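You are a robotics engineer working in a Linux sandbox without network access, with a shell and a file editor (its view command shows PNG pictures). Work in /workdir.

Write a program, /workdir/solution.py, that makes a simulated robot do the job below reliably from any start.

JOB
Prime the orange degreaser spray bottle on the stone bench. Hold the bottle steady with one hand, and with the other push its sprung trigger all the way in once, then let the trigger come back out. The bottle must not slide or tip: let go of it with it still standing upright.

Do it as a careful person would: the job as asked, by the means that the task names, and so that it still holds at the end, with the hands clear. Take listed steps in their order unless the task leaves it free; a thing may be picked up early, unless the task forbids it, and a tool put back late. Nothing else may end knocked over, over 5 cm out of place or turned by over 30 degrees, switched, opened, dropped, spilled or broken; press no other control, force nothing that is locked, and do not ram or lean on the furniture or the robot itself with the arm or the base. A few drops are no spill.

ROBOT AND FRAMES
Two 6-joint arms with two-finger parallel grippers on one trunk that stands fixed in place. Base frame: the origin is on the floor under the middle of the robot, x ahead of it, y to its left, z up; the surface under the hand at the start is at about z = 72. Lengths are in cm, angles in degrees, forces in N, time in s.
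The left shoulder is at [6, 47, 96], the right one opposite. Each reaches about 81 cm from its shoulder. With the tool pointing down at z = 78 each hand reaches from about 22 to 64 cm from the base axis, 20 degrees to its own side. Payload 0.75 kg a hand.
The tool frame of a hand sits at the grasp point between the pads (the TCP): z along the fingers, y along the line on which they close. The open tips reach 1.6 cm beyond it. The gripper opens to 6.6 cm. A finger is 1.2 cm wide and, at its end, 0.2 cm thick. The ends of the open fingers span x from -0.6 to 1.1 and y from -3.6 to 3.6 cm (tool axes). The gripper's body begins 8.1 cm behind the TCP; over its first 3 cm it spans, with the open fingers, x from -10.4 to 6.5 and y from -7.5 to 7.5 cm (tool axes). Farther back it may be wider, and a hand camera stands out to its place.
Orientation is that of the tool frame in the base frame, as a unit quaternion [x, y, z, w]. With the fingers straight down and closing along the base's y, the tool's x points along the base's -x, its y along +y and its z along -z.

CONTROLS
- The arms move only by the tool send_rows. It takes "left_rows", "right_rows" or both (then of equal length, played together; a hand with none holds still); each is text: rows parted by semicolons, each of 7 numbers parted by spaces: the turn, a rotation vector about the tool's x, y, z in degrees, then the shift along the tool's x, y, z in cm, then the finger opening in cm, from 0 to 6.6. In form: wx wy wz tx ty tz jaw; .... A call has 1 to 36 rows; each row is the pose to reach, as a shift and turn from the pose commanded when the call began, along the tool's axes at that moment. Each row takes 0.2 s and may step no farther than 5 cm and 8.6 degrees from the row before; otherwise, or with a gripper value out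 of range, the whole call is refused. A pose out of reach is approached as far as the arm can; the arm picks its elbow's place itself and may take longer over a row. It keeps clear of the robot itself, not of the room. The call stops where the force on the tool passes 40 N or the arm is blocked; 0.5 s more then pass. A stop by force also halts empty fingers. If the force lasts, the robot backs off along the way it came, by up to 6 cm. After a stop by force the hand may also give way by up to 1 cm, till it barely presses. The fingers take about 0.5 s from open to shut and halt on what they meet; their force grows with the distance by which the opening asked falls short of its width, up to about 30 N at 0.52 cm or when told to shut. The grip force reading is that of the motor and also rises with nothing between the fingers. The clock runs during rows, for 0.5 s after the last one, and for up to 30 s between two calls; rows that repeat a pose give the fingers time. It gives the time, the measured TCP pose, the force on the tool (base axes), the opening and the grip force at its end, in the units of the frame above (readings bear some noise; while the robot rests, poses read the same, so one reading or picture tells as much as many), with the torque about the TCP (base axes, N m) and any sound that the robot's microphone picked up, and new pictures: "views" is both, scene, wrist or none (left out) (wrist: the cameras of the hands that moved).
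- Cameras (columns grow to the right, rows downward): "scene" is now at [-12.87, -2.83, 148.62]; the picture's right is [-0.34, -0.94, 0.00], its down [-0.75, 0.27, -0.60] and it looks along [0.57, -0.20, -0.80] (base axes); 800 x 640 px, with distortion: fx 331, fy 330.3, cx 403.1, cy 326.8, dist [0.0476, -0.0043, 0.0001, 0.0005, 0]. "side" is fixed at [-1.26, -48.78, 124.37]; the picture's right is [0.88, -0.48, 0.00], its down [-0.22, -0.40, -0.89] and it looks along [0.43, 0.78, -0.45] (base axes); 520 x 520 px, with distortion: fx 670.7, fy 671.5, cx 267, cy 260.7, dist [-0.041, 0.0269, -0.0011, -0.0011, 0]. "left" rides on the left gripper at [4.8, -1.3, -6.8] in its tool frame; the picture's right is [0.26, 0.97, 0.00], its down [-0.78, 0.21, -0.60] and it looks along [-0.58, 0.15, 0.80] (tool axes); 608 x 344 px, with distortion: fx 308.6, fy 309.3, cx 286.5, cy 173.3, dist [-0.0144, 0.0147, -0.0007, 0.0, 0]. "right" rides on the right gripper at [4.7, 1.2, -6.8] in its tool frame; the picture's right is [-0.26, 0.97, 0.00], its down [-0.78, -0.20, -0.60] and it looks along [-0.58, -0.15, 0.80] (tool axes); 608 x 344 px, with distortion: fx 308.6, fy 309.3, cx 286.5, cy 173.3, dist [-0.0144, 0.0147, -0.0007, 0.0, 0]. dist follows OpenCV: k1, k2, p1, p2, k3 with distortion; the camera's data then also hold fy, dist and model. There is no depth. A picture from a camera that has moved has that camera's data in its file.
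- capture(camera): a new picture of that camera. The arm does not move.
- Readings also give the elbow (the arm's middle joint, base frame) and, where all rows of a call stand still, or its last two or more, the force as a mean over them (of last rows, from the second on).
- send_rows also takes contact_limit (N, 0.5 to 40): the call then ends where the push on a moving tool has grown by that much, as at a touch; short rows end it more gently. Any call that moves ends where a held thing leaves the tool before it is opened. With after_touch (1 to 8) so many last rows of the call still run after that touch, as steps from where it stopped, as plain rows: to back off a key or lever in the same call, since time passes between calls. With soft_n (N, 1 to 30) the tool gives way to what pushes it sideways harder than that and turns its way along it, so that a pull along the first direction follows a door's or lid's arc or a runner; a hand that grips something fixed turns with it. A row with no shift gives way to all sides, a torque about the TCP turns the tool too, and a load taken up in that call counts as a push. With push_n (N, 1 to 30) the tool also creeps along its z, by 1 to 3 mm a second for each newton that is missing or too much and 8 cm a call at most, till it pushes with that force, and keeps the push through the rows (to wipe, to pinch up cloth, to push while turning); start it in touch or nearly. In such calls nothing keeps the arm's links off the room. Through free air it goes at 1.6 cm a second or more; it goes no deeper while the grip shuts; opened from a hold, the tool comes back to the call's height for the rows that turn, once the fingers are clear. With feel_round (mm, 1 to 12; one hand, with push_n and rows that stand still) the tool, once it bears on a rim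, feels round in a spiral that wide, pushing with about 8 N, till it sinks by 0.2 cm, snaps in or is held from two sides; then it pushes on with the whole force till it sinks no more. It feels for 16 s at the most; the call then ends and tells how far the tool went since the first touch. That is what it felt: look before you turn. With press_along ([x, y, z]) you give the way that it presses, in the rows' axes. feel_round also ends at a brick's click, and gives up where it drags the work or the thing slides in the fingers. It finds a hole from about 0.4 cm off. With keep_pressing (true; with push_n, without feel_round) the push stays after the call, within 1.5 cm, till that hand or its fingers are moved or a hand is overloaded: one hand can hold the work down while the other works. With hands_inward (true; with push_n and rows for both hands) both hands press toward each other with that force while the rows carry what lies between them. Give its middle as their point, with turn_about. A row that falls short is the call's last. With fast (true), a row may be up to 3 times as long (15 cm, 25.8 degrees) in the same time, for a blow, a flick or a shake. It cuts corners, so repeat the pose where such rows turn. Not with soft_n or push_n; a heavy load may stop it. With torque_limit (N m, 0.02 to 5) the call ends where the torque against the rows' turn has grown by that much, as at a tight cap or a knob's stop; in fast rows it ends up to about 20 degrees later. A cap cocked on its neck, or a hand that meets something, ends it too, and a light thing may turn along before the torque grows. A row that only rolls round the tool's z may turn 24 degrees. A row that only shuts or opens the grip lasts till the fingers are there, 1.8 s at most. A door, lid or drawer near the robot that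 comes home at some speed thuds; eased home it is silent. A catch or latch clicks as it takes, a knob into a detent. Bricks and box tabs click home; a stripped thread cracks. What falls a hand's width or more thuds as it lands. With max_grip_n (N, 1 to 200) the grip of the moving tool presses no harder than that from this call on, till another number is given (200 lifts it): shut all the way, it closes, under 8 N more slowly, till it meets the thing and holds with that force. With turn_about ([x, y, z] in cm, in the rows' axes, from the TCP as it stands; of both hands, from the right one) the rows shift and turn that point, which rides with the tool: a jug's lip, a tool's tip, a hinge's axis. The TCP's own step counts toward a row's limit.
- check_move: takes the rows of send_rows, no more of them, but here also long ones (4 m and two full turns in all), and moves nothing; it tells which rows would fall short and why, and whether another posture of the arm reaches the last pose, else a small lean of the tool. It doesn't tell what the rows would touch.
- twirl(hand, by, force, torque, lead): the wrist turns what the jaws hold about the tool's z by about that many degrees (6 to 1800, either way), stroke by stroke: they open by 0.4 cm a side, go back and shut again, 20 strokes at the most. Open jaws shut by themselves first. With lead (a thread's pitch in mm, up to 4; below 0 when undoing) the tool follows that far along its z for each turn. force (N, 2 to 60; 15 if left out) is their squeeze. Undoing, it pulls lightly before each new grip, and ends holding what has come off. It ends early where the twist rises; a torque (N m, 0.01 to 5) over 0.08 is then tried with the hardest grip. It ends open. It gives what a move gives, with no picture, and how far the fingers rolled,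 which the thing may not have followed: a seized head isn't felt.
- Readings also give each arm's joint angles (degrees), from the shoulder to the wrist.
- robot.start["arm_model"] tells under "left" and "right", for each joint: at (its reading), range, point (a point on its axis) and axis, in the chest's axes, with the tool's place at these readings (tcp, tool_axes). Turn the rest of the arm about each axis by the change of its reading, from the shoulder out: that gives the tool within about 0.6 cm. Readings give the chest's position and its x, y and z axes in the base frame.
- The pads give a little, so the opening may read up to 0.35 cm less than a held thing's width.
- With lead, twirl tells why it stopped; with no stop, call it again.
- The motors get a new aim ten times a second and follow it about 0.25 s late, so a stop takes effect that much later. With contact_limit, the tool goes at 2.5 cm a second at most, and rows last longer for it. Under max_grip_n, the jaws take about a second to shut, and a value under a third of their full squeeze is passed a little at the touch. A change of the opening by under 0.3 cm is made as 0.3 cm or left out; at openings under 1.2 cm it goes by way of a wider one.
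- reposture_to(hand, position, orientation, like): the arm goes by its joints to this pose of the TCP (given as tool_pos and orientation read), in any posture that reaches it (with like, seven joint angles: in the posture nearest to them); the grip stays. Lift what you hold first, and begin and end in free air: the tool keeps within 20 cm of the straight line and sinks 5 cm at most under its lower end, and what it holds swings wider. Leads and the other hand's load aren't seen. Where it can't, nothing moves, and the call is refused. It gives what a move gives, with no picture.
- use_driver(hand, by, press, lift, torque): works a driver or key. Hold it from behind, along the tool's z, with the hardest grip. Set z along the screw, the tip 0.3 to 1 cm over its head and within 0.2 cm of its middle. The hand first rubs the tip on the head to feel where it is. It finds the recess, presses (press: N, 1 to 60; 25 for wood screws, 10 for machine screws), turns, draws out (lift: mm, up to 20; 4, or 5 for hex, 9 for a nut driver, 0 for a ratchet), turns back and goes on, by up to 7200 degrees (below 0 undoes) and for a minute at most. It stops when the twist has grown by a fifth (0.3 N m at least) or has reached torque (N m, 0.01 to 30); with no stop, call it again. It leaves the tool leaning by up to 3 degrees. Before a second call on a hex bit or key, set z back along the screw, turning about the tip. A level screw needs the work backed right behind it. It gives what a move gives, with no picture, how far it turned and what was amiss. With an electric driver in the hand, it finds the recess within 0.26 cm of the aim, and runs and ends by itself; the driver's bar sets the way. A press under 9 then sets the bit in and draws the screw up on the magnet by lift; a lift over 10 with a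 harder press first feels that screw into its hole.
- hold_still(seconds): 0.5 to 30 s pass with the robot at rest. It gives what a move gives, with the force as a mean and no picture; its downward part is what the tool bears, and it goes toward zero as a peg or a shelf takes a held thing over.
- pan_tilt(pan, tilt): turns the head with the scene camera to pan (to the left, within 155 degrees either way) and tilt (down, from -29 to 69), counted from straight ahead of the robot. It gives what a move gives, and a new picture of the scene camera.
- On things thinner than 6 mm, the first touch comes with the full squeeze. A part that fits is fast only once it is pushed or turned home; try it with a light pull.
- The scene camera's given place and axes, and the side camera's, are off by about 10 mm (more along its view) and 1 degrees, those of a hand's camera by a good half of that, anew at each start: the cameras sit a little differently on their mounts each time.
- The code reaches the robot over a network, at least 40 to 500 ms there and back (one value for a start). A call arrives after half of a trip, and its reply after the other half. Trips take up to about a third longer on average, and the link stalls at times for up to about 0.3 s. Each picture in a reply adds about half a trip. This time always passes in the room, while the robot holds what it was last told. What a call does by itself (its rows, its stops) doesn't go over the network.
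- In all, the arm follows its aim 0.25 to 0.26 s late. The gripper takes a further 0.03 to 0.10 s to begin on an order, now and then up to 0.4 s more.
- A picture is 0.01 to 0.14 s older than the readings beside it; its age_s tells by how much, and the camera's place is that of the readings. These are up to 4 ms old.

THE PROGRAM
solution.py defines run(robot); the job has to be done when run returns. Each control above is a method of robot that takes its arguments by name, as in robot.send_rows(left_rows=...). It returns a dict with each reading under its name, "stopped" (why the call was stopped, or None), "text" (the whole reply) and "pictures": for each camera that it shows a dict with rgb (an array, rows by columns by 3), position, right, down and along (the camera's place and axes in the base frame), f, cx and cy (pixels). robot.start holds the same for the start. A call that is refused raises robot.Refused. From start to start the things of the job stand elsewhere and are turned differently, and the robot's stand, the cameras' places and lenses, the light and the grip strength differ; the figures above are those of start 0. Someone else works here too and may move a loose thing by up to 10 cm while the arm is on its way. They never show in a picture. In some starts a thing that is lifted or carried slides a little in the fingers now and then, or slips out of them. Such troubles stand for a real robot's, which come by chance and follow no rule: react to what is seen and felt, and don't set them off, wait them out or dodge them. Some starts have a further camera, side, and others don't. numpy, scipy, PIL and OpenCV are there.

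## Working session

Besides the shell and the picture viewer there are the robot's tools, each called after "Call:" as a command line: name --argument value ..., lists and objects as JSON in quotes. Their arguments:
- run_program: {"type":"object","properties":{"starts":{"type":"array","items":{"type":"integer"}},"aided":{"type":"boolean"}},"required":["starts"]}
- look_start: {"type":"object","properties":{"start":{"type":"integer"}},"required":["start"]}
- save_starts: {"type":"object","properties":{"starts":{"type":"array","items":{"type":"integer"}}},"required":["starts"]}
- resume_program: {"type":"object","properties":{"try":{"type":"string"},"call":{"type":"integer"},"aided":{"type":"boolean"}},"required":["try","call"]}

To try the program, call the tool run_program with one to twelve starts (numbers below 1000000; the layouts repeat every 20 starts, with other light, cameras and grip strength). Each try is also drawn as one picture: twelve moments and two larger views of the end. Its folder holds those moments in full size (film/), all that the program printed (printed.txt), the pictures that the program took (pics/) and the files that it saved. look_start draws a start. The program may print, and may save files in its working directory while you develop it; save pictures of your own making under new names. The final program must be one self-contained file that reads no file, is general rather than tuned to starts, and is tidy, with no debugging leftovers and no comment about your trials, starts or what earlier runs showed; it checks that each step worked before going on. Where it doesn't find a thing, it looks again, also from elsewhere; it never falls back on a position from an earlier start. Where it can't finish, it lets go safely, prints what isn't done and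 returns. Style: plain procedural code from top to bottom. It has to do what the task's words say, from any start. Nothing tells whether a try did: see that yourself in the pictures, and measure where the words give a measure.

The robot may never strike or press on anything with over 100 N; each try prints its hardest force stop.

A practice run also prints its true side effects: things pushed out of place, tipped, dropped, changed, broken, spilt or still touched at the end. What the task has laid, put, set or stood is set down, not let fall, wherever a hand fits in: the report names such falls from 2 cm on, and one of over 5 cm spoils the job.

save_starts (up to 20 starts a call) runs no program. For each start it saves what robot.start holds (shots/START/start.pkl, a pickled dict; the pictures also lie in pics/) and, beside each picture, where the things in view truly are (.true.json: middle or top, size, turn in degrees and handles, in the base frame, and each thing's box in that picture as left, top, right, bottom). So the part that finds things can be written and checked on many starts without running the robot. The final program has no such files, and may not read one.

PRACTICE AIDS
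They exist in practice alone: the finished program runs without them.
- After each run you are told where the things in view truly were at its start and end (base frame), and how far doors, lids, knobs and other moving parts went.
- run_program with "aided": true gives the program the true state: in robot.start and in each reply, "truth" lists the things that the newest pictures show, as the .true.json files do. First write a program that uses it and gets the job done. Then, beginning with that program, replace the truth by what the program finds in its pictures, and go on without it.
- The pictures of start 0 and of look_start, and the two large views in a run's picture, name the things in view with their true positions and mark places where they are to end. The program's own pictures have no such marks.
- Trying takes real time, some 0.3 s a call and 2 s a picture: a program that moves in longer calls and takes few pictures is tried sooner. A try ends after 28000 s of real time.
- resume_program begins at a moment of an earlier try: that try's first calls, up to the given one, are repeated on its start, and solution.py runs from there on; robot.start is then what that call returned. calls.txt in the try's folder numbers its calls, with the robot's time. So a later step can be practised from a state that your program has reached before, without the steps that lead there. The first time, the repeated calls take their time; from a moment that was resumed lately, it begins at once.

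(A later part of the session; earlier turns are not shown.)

```bash
cd /workdir && sed -n 620,902p solution.py
```

```text
def off_room(balls):
    outside = np.maximum(ROOM[:, 0] - balls[:, None, :3], balls[:, None, :3] - ROOM[:, 1]).clip(0)
    return (norm(outside, axis=2) - balls[:, None, 3]).min()


def false_force(arm, angles):
    """The most that joint friction adds to the force reading in a posture; it grows as the arm stretches."""
    pose, points, axes = forward(arm, angles)
    share = inv(np.hstack([np.cross(axes, pose[:3, 3] - points), axes]))[:3] * FRICTION
    return norm(np.array(list(itertools.product((1, -1), repeat=6))) @ share.T, axis=1).max()


def lack(value, wanted, least):
    """A cost that is 0 from the wanted value up and 1 at the least one that will do."""
    return (max(wanted - value, 0) / (wanted - least)) ** 2


def rate(arm, bottle, way):
    """The way as this arm would take it, with its postures and their cost, or None if it is out of reach."""
    postures = [posture(arm, bottle @ way["poses"][0])]
    for pose in way["poses"][1:]:
        postures.append(None if postures[-1] is None else inverse(arm, bottle @ pose, postures[-1]))
    if postures[-1] is None:
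        return None
    balls = [arm_balls(arm, angles, OPEN) for angles in postures[:-1]] + [arm_balls(arm, postures[-1], way["width"])]
    strain = max(lack(np.minimum(angles - arm["limits"][:, 0], arm["limits"][:, 1] - angles).min(), 20, 7)
                 + lack(angles[4], 35, 15) + lack(-false_force(arm, angles), -18, -26) + lack(off_room(b), 4.5, 2)
                 for angles, b in zip(postures, balls))
    return dict(way, source=way, arm=arm, postures=postures, balls=balls, cost=way["cost"] + strain)


def rate_all(arms, bottle, ways):
    rated = (rate(arm, bottle, way) for arm in arms for way in ways)
    return [way for way in rated if way and way["cost"] < 8]


def best_pair(grips, pushes):
    """Of the rated ways, the best grip by one hand and push by the other that leave room between the arms."""
    least, plan = np.inf, None
    for grip, push in itertools.product(grips, pushes):
        if grip["arm"] is not push["arm"] and grip["cost"] + push["cost"] < least:
            room = min(apart(grip["balls"][-1], balls) for balls in push["balls"])
            cost = grip["cost"] + push["cost"] + lack(room, 3.5, 1.5)
            if room > 0.5 and cost < least:
                least, plan = cost, (grip, push)
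    if plan is None:
        raise Trouble("the two hands cannot both reach the bottle")
    return plan


# ---------------------------------------------------------------- looking

def park(bot, arm):
    """Lift a hand above the bottle's height and take it out to its side."""
    side, rise = 1 if arm["hand"] == "left" else -1, max(101 - arm["aim"][2, 3], 0)
    raised = shift(0, 0.8 * side * rise, rise) @ arm["aim"]
    aside = frame(raised[:3, :3], [28, 40 * side, 108])
    send(bot, arm, straight(arm["aim"], raised, 2) + straight(raised, aside, 3))
    arm["park"] = angles_at(bot, arm, aside)


def calibrate(bot, arm):
    """Find how the hand's camera sits, from its fingers against several backgrounds."""
    views, parked = [prepare(bot["robot"].start["pictures"][arm["hand"]])], arm["aim"]
    for ahead in (0, 6, 12):
        send(bot, arm, straight(arm["aim"], shift(ahead, 0, 0) @ parked, 2))
        views.append(hand_picture(bot, arm))
        mount, share = fit_mount(views, arm["mount"])
        if share > 0.6:
            arm["mount"] = mount
            return
    raise Trouble(f"the {arm['hand']} camera does not show its fingers clearly")


def find_bottle(bot):
    """The standing bottle's pose, looked for in several directions of the head."""
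    for pan, tilt in ((0, 58), (25, 55), (-25, 55), (0, 45)):
        bot["now"] = bot["robot"].pan_tilt(pan=pan, tilt=tilt)
        bottle, share = search_scene(prepare(bot["now"]["pictures"]["scene"]))
        if share > 0.65:
            return bottle
    raise Trouble("no standing bottle is to be seen")


def sight(bot, arm, first=False, trigger=None):
    """Renew the arm's estimate of the bottle's pose; returns the trigger's angle."""
    for _ in range(2):
        view = hand_picture(bot, arm)
        hide_fingers(view, arm["mount"], bot["now"][arm["hand"] + "_gripper_width"])
        to_camera = arm["mount"] @ inv(here(bot, arm))
        fit = track(view, to_camera @ arm["bottle"], first, trigger)
        jump = difference(to_camera @ arm["bottle"], fit["pose"], CENTRE) / bot["leeway"]
        clear = fit["share"] > 0.55 if trigger is None else fit["share"] > 0.5 and fit["trigger_share"] > 0.3
        if clear and norm(jump[:3]) < (7.5 if first else 1.8) and norm(jump[3:]) < np.radians(15):
            arm["bottle"] = inv(to_camera) @ fit["pose"]
            return fit["angle"]
    raise Trouble(f"the {arm['hand']} camera does not show the bottle where it was")


# ---------------------------------------------------------------- coming and going

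def come_in(bot, way, bottle, slack):
    """Lead a hand along its way by its camera, till it is at the end within a slack along the tool's axes."""
    arm = way["arm"]
    arm["bottle"], way["trail"] = bottle, []
    bot["under way"].append(way)
    swing(bot, arm, way["postures"][0])
    sight(bot, arm, first=True)
    for pose, near in zip(way["poses"], (2.5, 0.9, 0.5, 0.3, slack)):
        for steps in itertools.count():
            excess = (abs(difference(arm["bottle"] @ pose, here(bot, arm), way["point"])[:3]) - near).max()
            if excess < (0 if steps < 4 else 0.3):
                break
            if steps == 8:
                raise Trouble(f"the {arm['hand']} hand does not get to its place")
            way["trail"].append(here(bot, arm))
            settle(bot, arm, arm["bottle"] @ pose)
            sight(bot, arm)
    relax(bot, arm)


def go_back(bot, way):
    """Open a hand and take it back the way it came."""
    arm = way["arm"]
    if arm["jaw"] < OPEN:
        with contextlib.suppress(Trouble):
            relax(bot, arm)
        if not any(set_jaw(bot, arm, OPEN) > OPEN - 0.3 for _ in range(3)):
            raise Trouble(f"the {arm['hand']} hand does not open")
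    for pose in reversed(way["trail"]):
        if gap(here(bot, arm), pose)[0] > 1:
            with contextlib.suppress(Trouble):
                settle(bot, arm, pose)
    swing(bot, arm, arm["park"])


def withdraw(bot):
    """Take the hands back, the last one first, and the other even if that one is held up."""
    if bot["under way"]:
        try:
            go_back(bot, bot["under way"].pop())
        finally:
            withdraw(bot)


def take_hold(bot, grip, bottle):
    """Grip the bottle, gently at first, and keep it down; returns where the hand has found it standing."""
    arm = grip["arm"]
    come_in(bot, grip, bottle, [0.3, 0.15, 0.3])
    sight(bot, arm)
    for force in (5, 200):
        if abs(set_jaw(bot, arm, 0, force) - grip["width"]) > 0.4:
            raise Trouble("the fingers have not closed on the bottle as they should")
    angles = angles_at(bot, arm, here(bot, arm))
    send(bot, arm, straight(arm["aim"], aim_to_bear(arm, angles, TIP, [0, 0, -PRESS_DOWN]), 0.4))
    grip["balls"] = [arm_balls(arm, angles, grip["width"])]
    return upright(arm["bottle"])


# ---------------------------------------------------------------- the stroke

def new_stroke(bot, holder, push):
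    """The state of the pushing finger's straight way into the trigger, and of the hand that holds against it."""
    pusher, finger = push["arm"], push["point"]
    angles, inward = angles_at(bot, pusher, here(bot, pusher)), -pusher["bottle"][:3, 0]
    travel = wrist_move(pusher, angles, finger, 2 * inward) - angles
    return dict(holder=holder, rest=here(bot, holder), pusher=pusher, angles=angles, finger=finger,
                start=carry(here(bot, pusher), finger), inward=inward, line=carry(push["poses"][-1], finger),
                side=push["side"], across=pusher["bottle"][:3, 1:3] * [push["side"], 1],
                lag=np.clip(travel / 0.7, -1, 1) * LAG.mean(0),
                depth=0.0, force=0.0, trim=np.zeros(2), brace=np.zeros(3))


def advance(bot, stroke, step):
    """Move the finger in or out by a step while the holder bears against it. What the finger falls short
    adds to its force in the next step, and what the holder yields adds to its brace."""
    holder, pusher, finger, inward = stroke["holder"], stroke["pusher"], stroke["finger"], stroke["inward"]
    goal = stroke["depth"] + step
    angles = wrist_move(pusher, stroke["angles"], finger, goal * inward + stroke["across"] @ stroke["trim"])
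    push = aim_to_bear(pusher, angles, finger, stroke["force"] * (inward + [0, 0, 0.2]), np.sign(step) * stroke["lag"])
    hold = aim_to_bear(holder, angles_at(bot, holder, stroke["rest"]),
                       TIP, stroke["brace"] - stroke["force"] * (0.7 * inward + [0, 0, 0.25]) - [0, 0, PRESS_DOWN])
    play(bot, {arm["hand"]: [between(arm["aim"], aim, 0.5), aim, aim] for arm, aim in ((pusher, push), (holder, hold))})
    stroke["depth"] = (carry(here(bot, pusher), finger) - stroke["start"]) @ inward
    stroke["force"] = max(stroke["force"] + 7 * (goal - stroke["depth"]), 0)
    stroke["brace"] += 4 * (carry(stroke["rest"], TIP) - carry(here(bot, holder), TIP)) * [1, 1, 0]


def keep_on_trigger(bot, stroke):
    """Trim the finger's way toward its hand's side and in height. Once it touches it sticks, and a sideways trim
    would turn the bottle, so that is kept for when it nears an edge of the trigger."""
    tip = carry(inv(stroke["pusher"]["bottle"]) @ here(bot, stroke["pusher"]), stroke["finger"])
    astray = (tip - stroke["line"])[1:] * [stroke["side"], 1]
    if abs(astray).max() > 1.1:
        raise Trouble("the finger is sliding off the trigger")
    far, near = (-0.1, 0.1) if tip[0] > TRIGGER[:, 0].max() else (-0.6, 0.25)
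    stroke["trim"] = np.clip(stroke["trim"] - 0.6 * (astray - astray.clip([far, -0.5], [near, 0.1])), -0.5, 0.5)


def push_in(bot, stroke):
    """Push step by step till the trigger is seen to stay at its stop, or more force takes it no nearer to that."""
    pusher, stood = stroke["pusher"], stroke["pusher"]["bottle"]
    angle, moved_to, moved_with, seen_at_stop = 0.0, 0.0, 0.0, 0
    while stroke["depth"] < 3.8 and stroke["force"] < 22:
        advance(bot, stroke, 0.25 if angle < 16 else 0.15)
        angle = sight(bot, pusher, trigger=angle)
        bot["pushed in"] |= angle > TRIGGER_TRAVEL - 3.5
        if angle > moved_to + 0.7:
            moved_to, moved_with, seen_at_stop = angle, stroke["force"], 0
        seen_at_stop += angle > TRIGGER_TRAVEL - 0.4
        if seen_at_stop == 3 or (angle > TRIGGER_TRAVEL - 2.5 and stroke["force"] > moved_with + 3):
            return
        yielded = difference(stood, pusher["bottle"], CENTRE)
        if norm(yielded[:3]) > 1 or norm(yielded[3:5]) > np.radians(4) or abs(yielded[5]) > np.radians(12):
            raise Trouble("the bottle gives way to the push")
        keep_on_trigger(bot, stroke)
    raise Trouble("the trigger does not go all the way in")


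def let_out(bot, stroke):
    """Draw the finger back off the trigger, while both hands ease off."""
    for _ in range(14):
        for effort in ("force", "brace", "trim"):
            stroke[effort] *= 0.65
        with contextlib.suppress(Trouble):
            advance(bot, stroke, -0.35)
        if stroke["depth"] < -0.1:
            return


def work_trigger(bot, holder, push, bottle):
    """Bring the finger before the trigger, push it in, and see it come back out."""
    come_in(bot, push, bottle, 0.2)
    stroke = new_stroke(bot, holder, push)
    try:
        push_in(bot, stroke)
        bot["to do"].remove("push the trigger all the way in")
    finally:
        let_out(bot, stroke)
    if sight(bot, push["arm"], trigger=2) > 2.5:
        raise Trouble("the trigger stays in")
    bot["to do"].remove("see it come back out")


# ---------------------------------------------------------------- the job

def prime(bot):
    """Hold, push and let go; returns where the bottle was found. After a hitch the hands back off and it begins
    anew, by another way if there is a good one, unless the trigger has already been in."""
    arms, grips, pushes = [bot[hand] for hand in HANDS], all_grips(), all_pushes()
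    for arm in arms:
        park(bot, arm)
        calibrate(bot, arm)
    for tries_left in range(4, -1, -1):
        bottle = find_bottle(bot)
        try:
            grip, _ = best_pair(rate_all(arms, bottle, grips), rate_all(arms, bottle, pushes))
            held = take_hold(bot, grip, bottle)
            _, push = best_pair([grip], rate_all(arms, held, pushes))
            work_trigger(bot, grip["arm"], push, held)
            return bottle
        except Trouble as trouble:
            if not tries_left or bot["pushed in"]:
                raise
            print(f"Beginning anew, as {trouble}.")
            bot["leeway"] += 0.2  # the cameras may disagree by more than was allowed for
            if bot["under way"]:
                bot["under way"][-1]["source"]["cost"] += 0.3
        finally:
            withdraw(bot)


def run(robot):
    bot = {hand: new_arm(robot.start, hand) for hand in HANDS}
    bot.update({"robot": robot, "now": robot.start, "under way": [], "pushed in": False, "leeway": 1.0,
                "to do": ["push the trigger all the way in", "see it come back out", "see the bottle standing free"]})
    try:
        moved, _ = gap(prime(bot), find_bottle(bot))
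        print(f"Primed. The bottle stands upright, {moved:.1f} cm from where it was found.")
    except (Trouble, robot.Refused) as trouble:
        print(f"Stopped, as {trouble}. Not done: {'; '.join(bot['to do'])}.")
```

Call:
run_program --starts '[12000,12021,12042,12063,12084,12105,12126,12147,12168,12189]' --aided false

```text
start 12000: the program ran to its end; ended at 137 s after 85 calls; force stops 0; side effects: none; picture: runs/021_start12000/film.png
truly, at the start (base frame, cm): degreaser spray middle [35.0, -2.3, 83.2], turned 165.0 degrees; degreaser spray trigger middle [38.0, -3.1, 90.0], turned to -0.0 degrees (shut 0.0, open 20.0); cover bolt middle [45.0, 20.4, 72.4], turned -26.0 degrees; pliers middle [51.7, -11.8, 72.8], turned 160.0 degrees; small ring spanner middle [54.8, -8.3, 72.4], turned 157.0 degrees; cover bolt middle [47.0, 27.4, 72.4], turned 51.0 degrees; flywheel nut middle [52.5, 23.5, 72.5], turned -70.0 degrees; long ring spanner middle [57.7, -6.8, 72.4], turned 156.0 degrees; bent holding rod middle [53.9, 15.6, 72.3], turned -152.0 degrees; flat screwdriver middle [54.8, 1.0, 73.1], turned -24.0 degrees; puller bolt middle [65.5, 12.5, 77.9], turned to 0.0 degrees (shut 0.0, open 1440.0); puller spindle middle [65.5, 12.5, 75.6], slid to 0.0 (shut 0.0, open 0.6); flywheel puller middle [65.5, 12.5, 74.0], turned -90.0 degrees; short t-spanner middle [63.2, 6.4, 73.0], turned -117.0 degrees; long t-spanner middle [62.5, 4.1, 72.7], turned -115.0 degrees
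truly, at the end (base frame, cm): degreaser spray middle [35.0, -2.3, 83.2], turned 165.0 degrees; degreaser spray trigger middle [37.9, -3.1, 90.0], turned to -0.0 degrees (shut 0.0, open 20.0); cover bolt middle [45.6, 53.9, 72.4], turned -9.0 degrees; cover bolt middle [47.0, 27.4, 72.4], turned 51.0 degrees; cover bolt middle [45.0, 20.4, 72.4], turned -26.0 degrees; cover bolt middle [50.0, 56.8, 72.4], turned -49.0 degrees
truly, parts that move: degreaser spray trigger turns from 0 (shut) to 20 (open) degrees: -0 at the start, -0 to 20 on the way, -0 at the end; puller bolt turns from 0 (shut) to 1440 (open) degrees: 0 at the start, 0 to 0 on the way, 0 at the end; puller spindle slides from 0 (shut) to 6 (open) mm: 0 at the start, 0 to 0 on the way, 0 at the end
Primed. The bottle stands upright, 0.1 cm from where it was found.

start 12021: the program ran to its end; ended at 173 s after 93 calls; force stops 0; side effects: none; picture: runs/021_start12021/film.png
truly, at the start (base frame, cm): degreaser spray middle [38.0, 11.5, 83.2], turned 121.0 degrees; degreaser spray trigger middle [39.6, 8.8, 90.0], turned to -0.0 degrees (shut 0.0, open 20.0); cover bolt middle [52.0, 32.4, 72.4], turned 51.0 degrees; cover bolt middle [50.0, 25.4, 72.4], turned -26.0 degrees; flywheel nut middle [57.5, 28.5, 72.5], turned -70.0 degrees; bent holding rod middle [58.9, 20.6, 72.3], turned -152.0 degrees; magneto cover middle [66.0, 44.3, 74.6], turned -104.0 degrees; pliers middle [56.7, -6.8, 72.8], turned 160.0 degrees; small ring spanner middle [59.8, -3.3, 72.4], turned 157.0 degrees; flat screwdriver middle [59.8, 6.0, 73.1], turned -24.0 degrees; puller bolt middle [70.5, 17.5, 77.9], turned to 0.0 degrees (shut 0.0, open 1440.0); cover bolt middle [50.6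, 58.9, 72.4], turned -9.0 degrees; long ring spanner middle [62.7, -1.8, 72.4], turned 156.0 degrees; flywheel puller middle [70.5, 17.5, 74.0], turned -90.0 degrees; cover bolt middle [74.4, 32.1, 72.4], turned 91.0 degrees; cover bolt middle [55.0, 61.8, 72.4], turned -49.0 degrees
truly, at the end (base frame, cm): degreaser spray middle [38.0, 11.6, 83.2], turned 120.0 degrees; degreaser spray trigger middle [39.5, 9.0, 90.0], turned to -0.0 degrees (shut 0.0, open 20.0); cover bolt middle [52.0, 32.4, 72.4], turned 51.0 degrees; cover bolt middle [50.0, 25.4, 72.4], turned -26.0 degrees
truly, parts that move: degreaser spray trigger turns from 0 (shut) to 20 (open) degrees: -0 at the start, -0 to 20 on the way, -0 at the end; puller bolt turns from 0 (shut) to 1440 (open) degrees: 0 at the start, 0 to 0 on the way, 0 at the end; puller spindle slides from 0 (shut) to 6 (open) mm: 0 at the start, 0 to 0 on the way, 0 at the end
Primed. The bottle stands upright, 0.2 cm from where it was found.

start 12042: the program ran to its end; ended at 140 s after 88 calls; force stops 0; side effects: none; picture: runs/021_start12042/film.png
truly, at the start (base frame, cm): degreaser spray middle [46.7, 8.9, 83.2], turned -78.0 degrees; degreaser spray trigger middle [46.1, 11.9, 90.0], turned to -0.0 degrees (shut 0.0, open 20.0); cover bolt middle [55.0, 30.4, 72.4], turned -26.0 degrees; pliers middle [61.7, -1.8, 72.8], turned 160.0 degrees; cover bolt middle [57.1, 37.4, 72.4], turned 51.0 degrees; flywheel nut middle [62.5, 33.5, 72.5], turned -70.0 degrees; small ring spanner middle [64.9, 1.7, 72.4], turned 157.0 degrees; bent holding rod middle [63.9, 25.6, 72.3], turned -152.0 degrees; flat screwdriver middle [64.8, 11.0, 73.1], turned -24.0 degrees; long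 ring spanner middle [67.7, 3.2, 72.4], turned 156.0 degrees; puller bolt middle [75.5, 22.5, 77.9], turned to 0.0 degrees (shut 0.0, open 1440.0); puller spindle middle [75.5, 22.5, 75.6], slid to 0.0 (shut 0.0, open 0.6); flywheel puller middle [75.5, 22.5, 74.0], turned -90.0 degrees; short t-spanner middle [73.2, 16.4, 73.0], turned -117.0 degrees
truly, at the end (base frame, cm): degreaser spray middle [46.7, 8.9, 83.2], turned -78.0 degrees; degreaser spray trigger middle [46.0, 11.9, 90.0], turned to -0.0 degrees (shut 0.0, open 20.0)
truly, parts that move: degreaser spray trigger turns from 0 (shut) to 20 (open) degrees: -0 at the start, -0 to 20 on the way, -0 at the end; puller bolt turns from 0 (shut) to 1440 (open) degrees: 0 at the start, 0 to 0 on the way, 0 at the end; puller spindle slides from 0 (shut) to 6 (open) mm: 0 at the start, 0 to 0 on the way, 0 at the end
Primed. The bottle stands upright, 0.3 cm from where it was found.

start 12063: the program ran to its end; ended at 121 s after 73 calls; force stops 0; side effects: none; picture: runs/021_start12063/film.png
truly, at the start (base frame, cm): degreaser spray middle [49.2, 10.9, 83.2], turned 57.0 degrees; degreaser spray trigger middle [47.6, 8.3, 90.0], turned to -0.0 degrees (shut 0.0, open 20.0); pliers middle [61.7, -6.8, 72.8], turned 160.0 degrees; small ring spanner middle [64.8, -3.3, 72.4], turned 157.0 degrees; cover bolt middle [55.0, 25.4, 72.4], turned -26.0 degrees; cover bolt middle [57.0, 32.4, 72.4], turned 51.0 degrees; flat screwdriver middle [64.8, 6.0, 73.1], turned -24.0 degrees; long ring spanner middle [67.7, -1.8, 72.4], turned 156.0 degrees; flywheel nut middle [62.5, 28.5, 72.5], turned -70.0 degrees; bent holding rod middle [63.9, 20.6, 72.3], turned -152.0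 degrees; magneto cover middle [71.0, 44.3, 74.6], turned -104.0 degrees; cover bolt middle [55.6, 58.9, 72.4], turned -9.0 degrees; long t-spanner middle [72.5, 9.1, 72.7], turned -115.0 degrees; puller bolt middle [75.5, 17.5, 77.9], turned to 0.0 degrees (shut 0.0, open 1440.0)
truly, at the end (base frame, cm): degreaser spray middle [49.3, 10.9, 83.2], turned 57.0 degrees; degreaser spray trigger middle [47.7, 8.3, 90.0], turned to -0.0 degrees (shut 0.0, open 20.0)
truly, parts that move: degreaser spray trigger turns from 0 (shut) to 20 (open) degrees: -0 at the start, -0 to 20 on the way, -0 at the end; puller bolt turns from 0 (shut) to 1440 (open) degrees: 0 at the start, 0 to 0 on the way, 0 at the end; puller spindle slides from 0 (shut) to 6 (open) mm: 0 at the start, 0 to 0 on the way, 0 at the end
Stopped, as the right camera does not show the bottle where it was. Not done: push the trigger all the way in; see it come back out; see the bottle standing free.

start 12084: the program ran to its end; ended at 147 s after 90 calls; force stops 0; side effects: none; picture: runs/021_start12084/film.png
truly, at the start (base frame, cm): degreaser spray middle [29.1, -3.8, 83.2], turned -134.0 degrees; degreaser spray trigger middle [31.2, -1.6, 90.0], turned to -0.0 degrees (shut 0.0, open 20.0); pliers middle [56.7, -11.8, 72.8], turned 160.0 degrees; cover bolt middle [50.0, 20.4, 72.4], turned -26.0 degrees; small ring spanner middle [59.8, -8.3, 72.4], turned 157.0 degrees; flat screwdriver middle [59.8, 1.0, 73.1], turned -24.0 degrees; long ring spanner middle [62.7, -6.8, 72.4], turned 156.0 degrees; cover bolt middle [52.0, 27.4, 72.4], turned 51.0 degrees; bent holding rod middle [58.9, 15.6, 72.3], turned -152.0 degrees; flywheel nut middle [57.5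, 23.5, 72.5], turned -70.0 degrees; puller bolt middle [70.5, 12.5, 77.9], turned to 0.0 degrees (shut 0.0, open 1440.0); puller spindle middle [70.5, 12.5, 75.6], slid to 0.0 (shut 0.0, open 0.6); short t-spanner middle [68.2, 6.4, 73.0], turned -117.0 degrees; flywheel puller middle [70.5, 12.5, 74.0], turned -90.0 degrees; long t-spanner middle [67.5, 4.1, 72.7], turned -115.0 degrees
truly, at the end (base frame, cm): degreaser spray middle [29.1, -4.0, 83.2], turned -135.0 degrees; degreaser spray trigger middle [31.2, -1.9, 90.0], turned to -0.0 degrees (shut 0.0, open 20.0); cover bolt middle [50.6, 53.9, 72.4], turned -9.0 degrees; cover bolt middle [52.0, 27.4, 72.4], turned 51.0 degrees
truly, parts that move: degreaser spray trigger turns from 0 (shut) to 20 (open) degrees: -0 at the start, -0 to 20 on the way, -0 at the end; puller bolt turns from 0 (shut) to 1440 (open) degrees: 0 at the start, 0 to 0 on the way, 0 at the end; puller spindle slides from 0 (shut) to 6 (open) mm: 0 at the start, 0 to 0 on the way, 0 at the end
Primed. The bottle stands upright, 0.2 cm from where it was found.

start 12105: the program ran to its end; ended at 138 s after 87 calls; force stops 0; side effects: none; picture: runs/021_start12105/film.png
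truly, at the start (base frame, cm): degreaser spray middle [44.9, 5.5, 83.2], turned -162.0 degrees; degreaser spray trigger middle [47.8, 6.4, 90.0], turned to -0.0 degrees (shut 0.0, open 20.0); cover bolt middle [57.0, 27.4, 72.4], turned 51.0 degrees; cover bolt middle [55.0, 20.4, 72.4], turned -26.0 degrees; flywheel nut middle [62.5, 23.5, 72.5], turned -70.0 degrees; bent holding rod middle [63.9, 15.6, 72.3], turned -152.0 degrees; magneto cover middle [71.0, 39.3, 74.6], turned -104.0 degrees; cover bolt middle [55.6, 53.9, 72.4], turned -9.0 degrees; pliers middle [61.7, -11.8, 72.8], turned 160.0 degrees; flat screwdriver middle [64.8, 1.0, 73.1], turned -24.0 degrees; small ring spanner middle [64.9, -8.2, 72.4], turned 157.0 degrees; puller bolt middle [75.5, 12.5, 77.9], turned to 0.0 degrees (shut 0.0, open 1440.0); long ring spanner middle [67.7, -6.8, 72.4], turned 156.0 degrees; puller spindle middle [75.5, 12.5, 75.6], slid to 0.0 (shut 0.0, open 0.6); flywheel puller middle [75.5, 12.5, 74.0], turned -90.0 degrees; cover bolt middle [79.4, 27.1, 72.4], turned 91.0 degrees
truly, at the end (base frame, cm): degreaser spray middle [44.8, 5.3, 83.2], turned -162.0 degrees; degreaser spray trigger middle [47.7, 6.3, 90.0], turned to -0.0 degrees (shut 0.0, open 20.0)
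truly, parts that move: degreaser spray trigger turns from 0 (shut) to 20 (open) degrees: -0 at the start, -0 to 20 on the way, -0 at the end; puller bolt turns from 0 (shut) to 1440 (open) degrees: 0 at the start, 0 to 0 on the way, 0 at the end; puller spindle slides from 0 (shut) to 6 (open) mm: 0 at the start, 0 to 0 on the way, 0 at the end
Primed. The bottle stands upright, 0.5 cm from where it was found.

start 12126: the program ran to its end; ended at 159 s after 81 calls; force stops 0; side effects: none; picture: runs/021_start12126/film.png
truly, at the start (base frame, cm): degreaser spray middle [37.4, 2.1, 83.2], turned 47.0 degrees; degreaser spray trigger middle [35.3, -0.2, 90.0], turned to -0.0 degrees (shut 0.0, open 20.0); cover bolt middle [45.0, 20.4, 72.4], turned -26.0 degrees; pliers middle [51.7, -11.8, 72.8], turned 160.0 degrees; cover bolt middle [47.0, 27.4, 72.4], turned 51.0 degrees; small ring spanner middle [54.8, -8.3, 72.4], turned 157.0 degrees; flywheel nut middle [52.5, 23.5, 72.5], turned -70.0 degrees; bent holding rod middle [53.9, 15.6, 72.3], turned -152.0 degrees; long ring spanner middle [57.7, -6.8, 72.4], turned 156.0 degrees; flat screwdriver middle [54.8, 1.0, 73.1], turned -24.0 degrees; puller bolt middle [65.5, 12.5, 77.9], turned to 0.0 degrees (shut 0.0, open 1440.0); puller spindle middle [65.5, 12.5, 75.6], slid to 0.0 (shut 0.0, open 0.6); flywheel puller middle [65.5, 12.5, 74.0], turned -90.0 degrees; short t-spanner middle [63.2, 6.4, 73.0], turned -117.0 degrees; magneto cover middle [61.0, 39.3, 74.6], turned -104.0 degrees; long t-spanner middle [62.5, 4.1, 72.7], turned -115.0 degrees
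truly, at the end (base frame, cm): degreaser spray middle [37.4, 2.1, 83.2], turned 47.0 degrees; degreaser spray trigger middle [35.3, -0.1, 90.0], turned to -0.0 degrees (shut 0.0, open 20.0); cover bolt middle [45.6, 53.9, 72.4], turned -9.0 degrees; cover bolt middle [47.0, 27.4, 72.4], turned 51.0 degrees; cover bolt middle [45.0, 20.4, 72.4], turned -26.0 degrees; cover bolt middle [50.0, 56.8, 72.4], turned -49.0 degrees
truly, parts that move: degreaser spray trigger turns from 0 (shut) to 20 (open) degrees: -0 at the start, -0 to 20 on the way, -0 at the end; puller bolt turns from 0 (shut) to 1440 (open) degrees: 0 at the start, 0 to 0 on the way, 0 at the end; puller spindle slides from 0 (shut) to 6 (open) mm: 0 at the start, 0 to 0 on the way, 0 at the end
Primed. The bottle stands upright, 0.1 cm from where it was found.

start 12147: the program ran to its end; ended at 144 s after 82 calls; force stops 0; side effects: none; picture: runs/021_start12147/film.png
truly, at the start (base frame, cm): degreaser spray middle [44.0, 0.2, 83.2], turned 142.0 degrees; degreaser spray trigger middle [46.4, -1.7, 90.0], turned to -0.0 degrees (shut 0.0, open 20.0); cover bolt middle [55.0, 25.4, 72.4], turned -26.0 degrees; pliers middle [61.7, -6.8, 72.8], turned 160.0 degrees; flat screwdriver middle [64.8, 6.0, 73.1], turned -24.0 degrees; small ring spanner middle [64.8, -3.3, 72.4], turned 157.0 degrees; cover bolt middle [57.0, 32.4, 72.4], turned 51.0 degrees; bent holding rod middle [63.9, 20.6, 72.3], turned -152.0 degrees; flywheel nut middle [62.5, 28.5, 72.5], turned -70.0 degrees; long ring spanner middle [67.7, -1.8, 72.4], turned 156.0 degrees
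truly, at the end (base frame, cm): degreaser spray middle [43.9, 0.3, 83.2], turned 143.0 degrees; degreaser spray trigger middle [46.3, -1.6, 90.0], turned to -0.0 degrees (shut 0.0, open 20.0)
truly, parts that move: degreaser spray trigger turns from 0 (shut) to 20 (open) degrees: -0 at the start, -0 to 20 on the way, -0 at the end; puller bolt turns from 0 (shut) to 1440 (open) degrees: 0 at the start, 0 to 0 on the way, 0 at the end; puller spindle slides from 0 (shut) to 6 (open) mm: 0 at the start, 0 to 0 on the way, 0 at the end
Primed. The bottle stands upright, 0.2 cm from where it was found.

start 12168: the program ran to its end; ended at 142 s after 84 calls; force stops 0; side effects: none; picture: runs/021_start12168/film.png
truly, at the start (base frame, cm): degreaser spray middle [39.5, -10.1, 83.2], turned -51.0 degrees; degreaser spray trigger middle [37.6, -7.7, 90.0], turned to -0.0 degrees (shut 0.0, open 20.0); pliers middle [61.7, -11.8, 72.8], turned 160.0 degrees
truly, at the end (base frame, cm): degreaser spray middle [39.5, -10.3, 83.2], turned -52.0 degrees; degreaser spray trigger middle [37.6, -7.9, 90.0], turned to -0.0 degrees (shut 0.0, open 20.0)
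truly, parts that move: degreaser spray trigger turns from 0 (shut) to 20 (open) degrees: -0 at the start, -0 to 20 on the way, -0 at the end; puller bolt turns from 0 (shut) to 1440 (open) degrees: 0 at the start, 0 to 0 on the way, 0 at the end
Primed. The bottle stands upright, 0.2 cm from where it was found.

start 12189: the program ran to its end; ended at 150 s after 95 calls; force stops 0; side effects: none; picture: runs/021_start12189/film.png
truly, at the start (base frame, cm): degreaser spray middle [42.8, 11.6, 83.2], turned 122.0 degrees; degreaser spray trigger middle [44.4, 9.0, 90.0], turned to -0.0 degrees (shut 0.0, open 20.0); cover bolt middle [52.1, 37.4, 72.4], turned 51.0 degrees; cover bolt middle [50.0, 30.4, 72.4], turned -26.0 degrees; flywheel nut middle [57.5, 33.5, 72.5], turned -70.0 degrees; bent holding rod middle [58.9, 25.6, 72.3], turned -152.0 degrees; magneto cover middle [66.0, 49.3, 74.6], turned -104.0 degrees; cover bolt middle [50.6, 63.9, 72.4], turned -9.0 degrees; pliers middle [56.7, -1.8, 72.8], turned 160.0 degrees; small ring spanner middle [59.9, 1.7, 72.4], turned 157.0 degrees; cover bolt middle [55.0, 66.8, 72.4], turned -49.0 degrees; puller bolt middle [70.5, 22.5, 77.9], turned to 0.0 degrees (shut 0.0, open 1440.0); flat screwdriver middle [59.8, 11.0, 73.1], turned -24.0 degrees; long ring spanner middle [62.7, 3.2, 72.4], turned 156.0 degrees; flywheel puller middle [70.5, 22.5, 74.0], turned -90.0 degrees; cover bolt middle [74.4, 37.1, 72.4], turned 91.0 degrees
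truly, at the end (base frame, cm): degreaser spray middle [42.8, 11.7, 83.2], turned 122.0 degrees; degreaser spray trigger middle [44.4, 9.2, 90.0], turned to -0.0 degrees (shut 0.0, open 20.0); cover bolt middle [50.0, 30.4, 72.4], turned -26.0 degrees; cover bolt middle [52.1, 37.4, 72.4], turned 51.0 degrees
truly, parts that move: degreaser spray trigger turns from 0 (shut) to 20 (open) degrees: -0 at the start, -0 to 20 on the way, -0 at the end; puller bolt turns from 0 (shut) to 1440 (open) degrees: 0 at the start, 0 to 0 on the way, 0 at the end; puller spindle slides from 0 (shut) to 6 (open) mm: 0 at the start, 0 to 0 on the way, 0 at the end
Primed. The bottle stands upright, 0.2 cm from where it was found.
```

```bash
cd /workdir && ls runs/021_start12063 runs/021_start12063/pics | head -100; tail -30 runs/021_start12063/calls.txt | cut -c1-220; cat dev/build.sh; cat dev/t30.py
```

```text
runs/021_start12063:
calls.txt
film
film.png
pics
printed.txt
solution.py

runs/021_start12063/pics:
000_left.json
000_left.png
000_right.json
000_right.png
000_scene.json
000_scene.png
000_side.json
000_side.png
003_left.json
003_left.png
007_right.json
007_right.png
008_scene.json
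008_scene.png
011_left.json
011_left.png
013_left.json
013_left.png
016_left.json
016_left.png
018_left.json
018_left.png
020_left.json
020_left.png
023_left.json
023_left.png
025_left.json
025_left.png
032_right.json
032_right.png
034_right.json
034_right.png
037_right.json
037_right.png
039_right.json
039_right.png
041_right.json
041_right.png
045_right.json
045_right.png
047_right.json
047_right.png
050_right.json
050_right.png
052_right.json
052_right.png
055_right.json
055_right.png
057_right.json
057_right.png
060_right.json
060_right.png
062_right.json
062_right.png
065_right.json
065_right.png
066_right.json
066_right.png
44 73.0 s send_rows
45 73.7 s send_rows
46 75.6 s send_rows
47 76.3 s send_rows
48 78.2 s send_rows
49 79.0 s send_rows
50 80.8 s send_rows
51 81.5 s send_rows
52 83.3 s send_rows
53 84.1 s send_rows
54 85.5 s send_rows
55 87.4 s send_rows
56 88.5 s send_rows
57 89.7 s send_rows
58 90.9 s send_rows
59 92.0 s send_rows
60 93.2 s send_rows
61 94.4 s send_rows
62 95.5 s send_rows
63 96.9 s send_rows
64 98.3 s send_rows
65 100.4 s send_rows
66 107.4 s send_rows
67 108.1 s send_rows
68 110.5 s send_rows
69 111.9 s send_rows
70 113.2 s send_rows
71 114.8 s send_rows
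72 117.3 s send_rows
73 121.3 s send_rows
#!/bin/bash
cd /workdir
cat src/p*.py | sed 's/^def run(robot)/def _run(robot)/' > solution.py; cat dev/wrap.py >> solution.py; python -c "import ast;ast.parse(open('solution.py').read())"
import cv2,sys,numpy as np
run=sys.argv[1]; names=sys.argv[2:]
ims=[]
for n in names:
    im=cv2.imread(f'/workdir/runs/{run}/pics/{n}.png'); cv2.putText(im,n,(5,20),0,0.6,(0,255,0),2); ims.append(im)
while len(ims)%3: ims.append(ims[0]*0)
cv2.imwrite('/workdir/tmp/a.png',np.vstack([np.hstack(ims[i:i+3]) for i in range(0,len(ims),3)]))
```

View /workdir/runs/021_start12063/film.png

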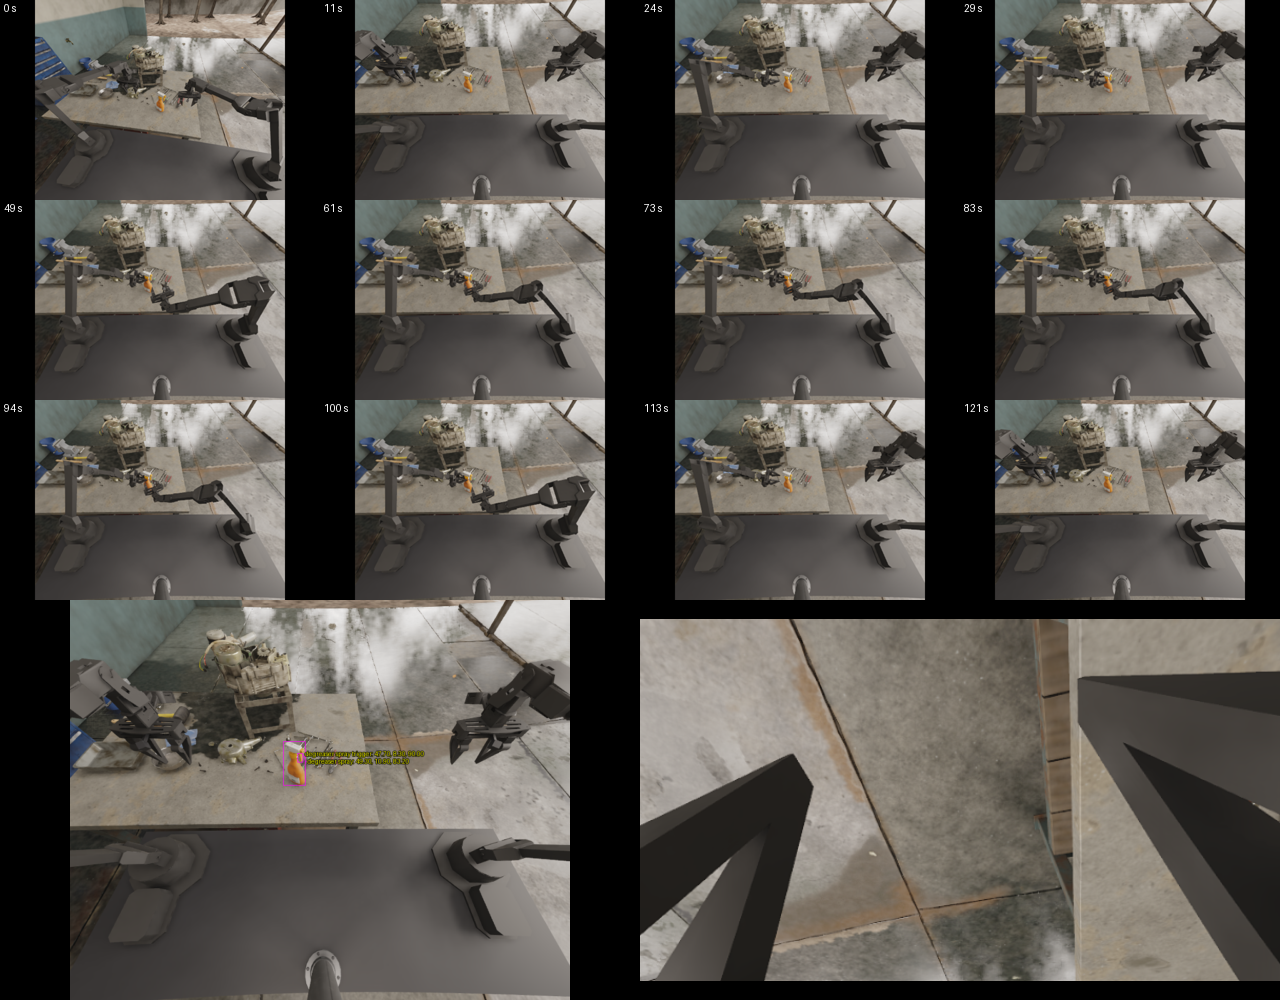

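```bash
cd /workdir && python dev/t30.py 021_start12063 045_right 047_right 050_right 052_right 055_right 057_right 060_right 062_right 065_right 066_right; cat dev/wrap.py; cat dev/rep.py; cat runs/021_start12063/pics/066_right.json
```

```text
# ======== development logging
import pickle, traceback, sys
_LOG=[]; _SEEN=[]
class _Spy:
    def __init__(s,r): s._r=r; s.start=r.start; s.Refused=r.Refused
    def __getattr__(s,name):
        f=getattr(s._r,name)
        def call(**kw):
            st=[x.name for x in traceback.extract_stack()[:-1]]; st=st[st.index('_run')+1:] if '_run' in st else st[-3:]
            r=f(**kw)
            _LOG.append(('>'.join(x for x in st if x[0]!='_'),name,kw,{k:(v if k!='pictures' else {c:dict(p,rgb=cv2.imencode('.png',p['rgb'])[1]) for c,p in v.items()}) for k,v in r.items()}))
            return r
        return call
_track=track
def track(view,expected,first=False,trigger=None):
    f=_track(view,expected,first,trigger); arm=sys._getframe(1).f_locals['arm']
    _SEEN.append(dict(call=len(_LOG),hand=arm['hand'],pose=f['pose'],share=f['share'],expected=expected,mount=arm['mount'],extra=None if trigger is None else np.array([f['angle'],f['trigger_share']]),parts=bottle_parts(f['angle'])[len(RIGID):],first=first))
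    return f
_advance=advance
def advance(bot,s,step):
    _advance(bot,s,step); _LOG[-1][3]['state']={k:np.array(s[k]) for k in ('depth','force','trim','brace')}; _LOG[-1][3]['state']['trim']=s['across']@s['trim']
def run(robot):
    s=robot.start
    _LOG.append(('','start',{},{k:(v if k!='pictures' else {c:dict(p,rgb=cv2.imencode('.png',p['rgb'])[1]) for c,p in v.items()}) for k,v in s.items()}))
    try: _run(_Spy(robot))
    except Exception: print(traceback.format_exc()[-900:])
    pickle.dump((_LOG,_SEEN),open('log.pkl','wb'))
SPOOF=False
_find=find_bottle
def find_bottle(bot):
    b=_find(bot)
    if SPOOF and not bot.get('spoofed'):
        bot['spoofed']=True; rng=np.random.default_rng(int(abs(b[0,3])*1000)); a=rng.uniform(0,6.28); d=rng.uniform(5,10); y=rng.uniform(-25,25)
        print('spoof %.1f %.1f yaw %.0f'%(d*np.cos(a),d*np.sin(a),y)); b=shift(d*np.cos(a),d*np.sin(a),0)@b@frame(spin([0,0,np.radians(y)]),[0,0,0])
    return b
from lib import *
import os
def load(path):
    L,S=pickle.load(open(path+'/log.pkl','rb')); return L,S
def pic(r,c):
    p=dict(r['pictures'][c]); p['rgb']=cv2.imdecode(p['rgb'],1); return p
def tru(r):
    t=r.get('truth') or []
    b=[x for x in t if x['name']=='degreaser spray']; g=[x for x in t if x['name']=='degreaser spray trigger']
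    return (b[0] if b else None),(g[0] if g else None)
def seen_view(L,s):
    r=L[s['call']-1][3]; v=prepare(pic(r,s['hand'])); hide_fingers(v,s['mount'],r[s['hand']+'_gripper_width']); return v
if __name__=='__main__':
    path=sorted(glob.glob('/workdir/runs/*'+sys.argv[1]))[-1]; L,S=load(path); lo=int(sys.argv[2]) if len(sys.argv)>2 else 0; hi=int(sys.argv[3]) if len(sys.argv)>3 else 9999
    byc={s['call']-1:s for s in S}; ims=[];nm=[]
    for i,(st,name,kw,r) in enumerate(L):
        if not lo<=i<=hi: continue
        b,g=tru(r); T=(' | %s y%.0f t%s g%s'%(b['centre'],b['yaw'],b['tilt'],g and g['now'])) if b else ''
        if name=='send_rows' and i not in byc:
            h='left' if 'left_rows' in kw else 'right'
            print(i,'%.0f'%r['t'],'>'.join(st.split('>')[-3:-1]),h[0],r[h+'_tool_pos'],'F',np.round(r[h+'_wrist_force']).astype(int),r[h+'_gripper_width'],r['stopped'] or '')
        elif i in byc:
            s=byc[i]; tool=inv(s['pose'])@s['mount']; d=difference(s['expected'],s['pose'],CENTRE)
            print(i,'   SEE',s['hand'][0],'q %.2f'%s['share'],'tip',carry(tool,TIP),'jump',d[:3],np.degrees(d[3:]).round(1),s['extra'] if s['extra'] is not None else '',T)
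            ims.append(draw(seen_view(L,s),RIGID+s['parts'],s['pose'],1,False)); nm.append('%d %.2f'%(i,s['share']))
        elif T: print(i,name,T)
    for k in range(0,len(ims),24): cv2.imwrite('/workdir/tmp/z%d.png'%(k//24),tile(ims[k:k+24],4,456,258,nm[k:k+24]))
{"position": [39.32, 6.66, 94.43], "right": [0.5355, -0.7895, -0.2999], "down": [-0.7346, -0.2601, -0.6268], "along": [0.4168, 0.5559, -0.7192], "f": 308.6, "cx": 286.5, "cy": 173.3, "fy": 309.3, "dist": [-0.0144, 0.0147, -0.0007, 0.0, 0], "model": "radial", "age_s": 0.036}
```

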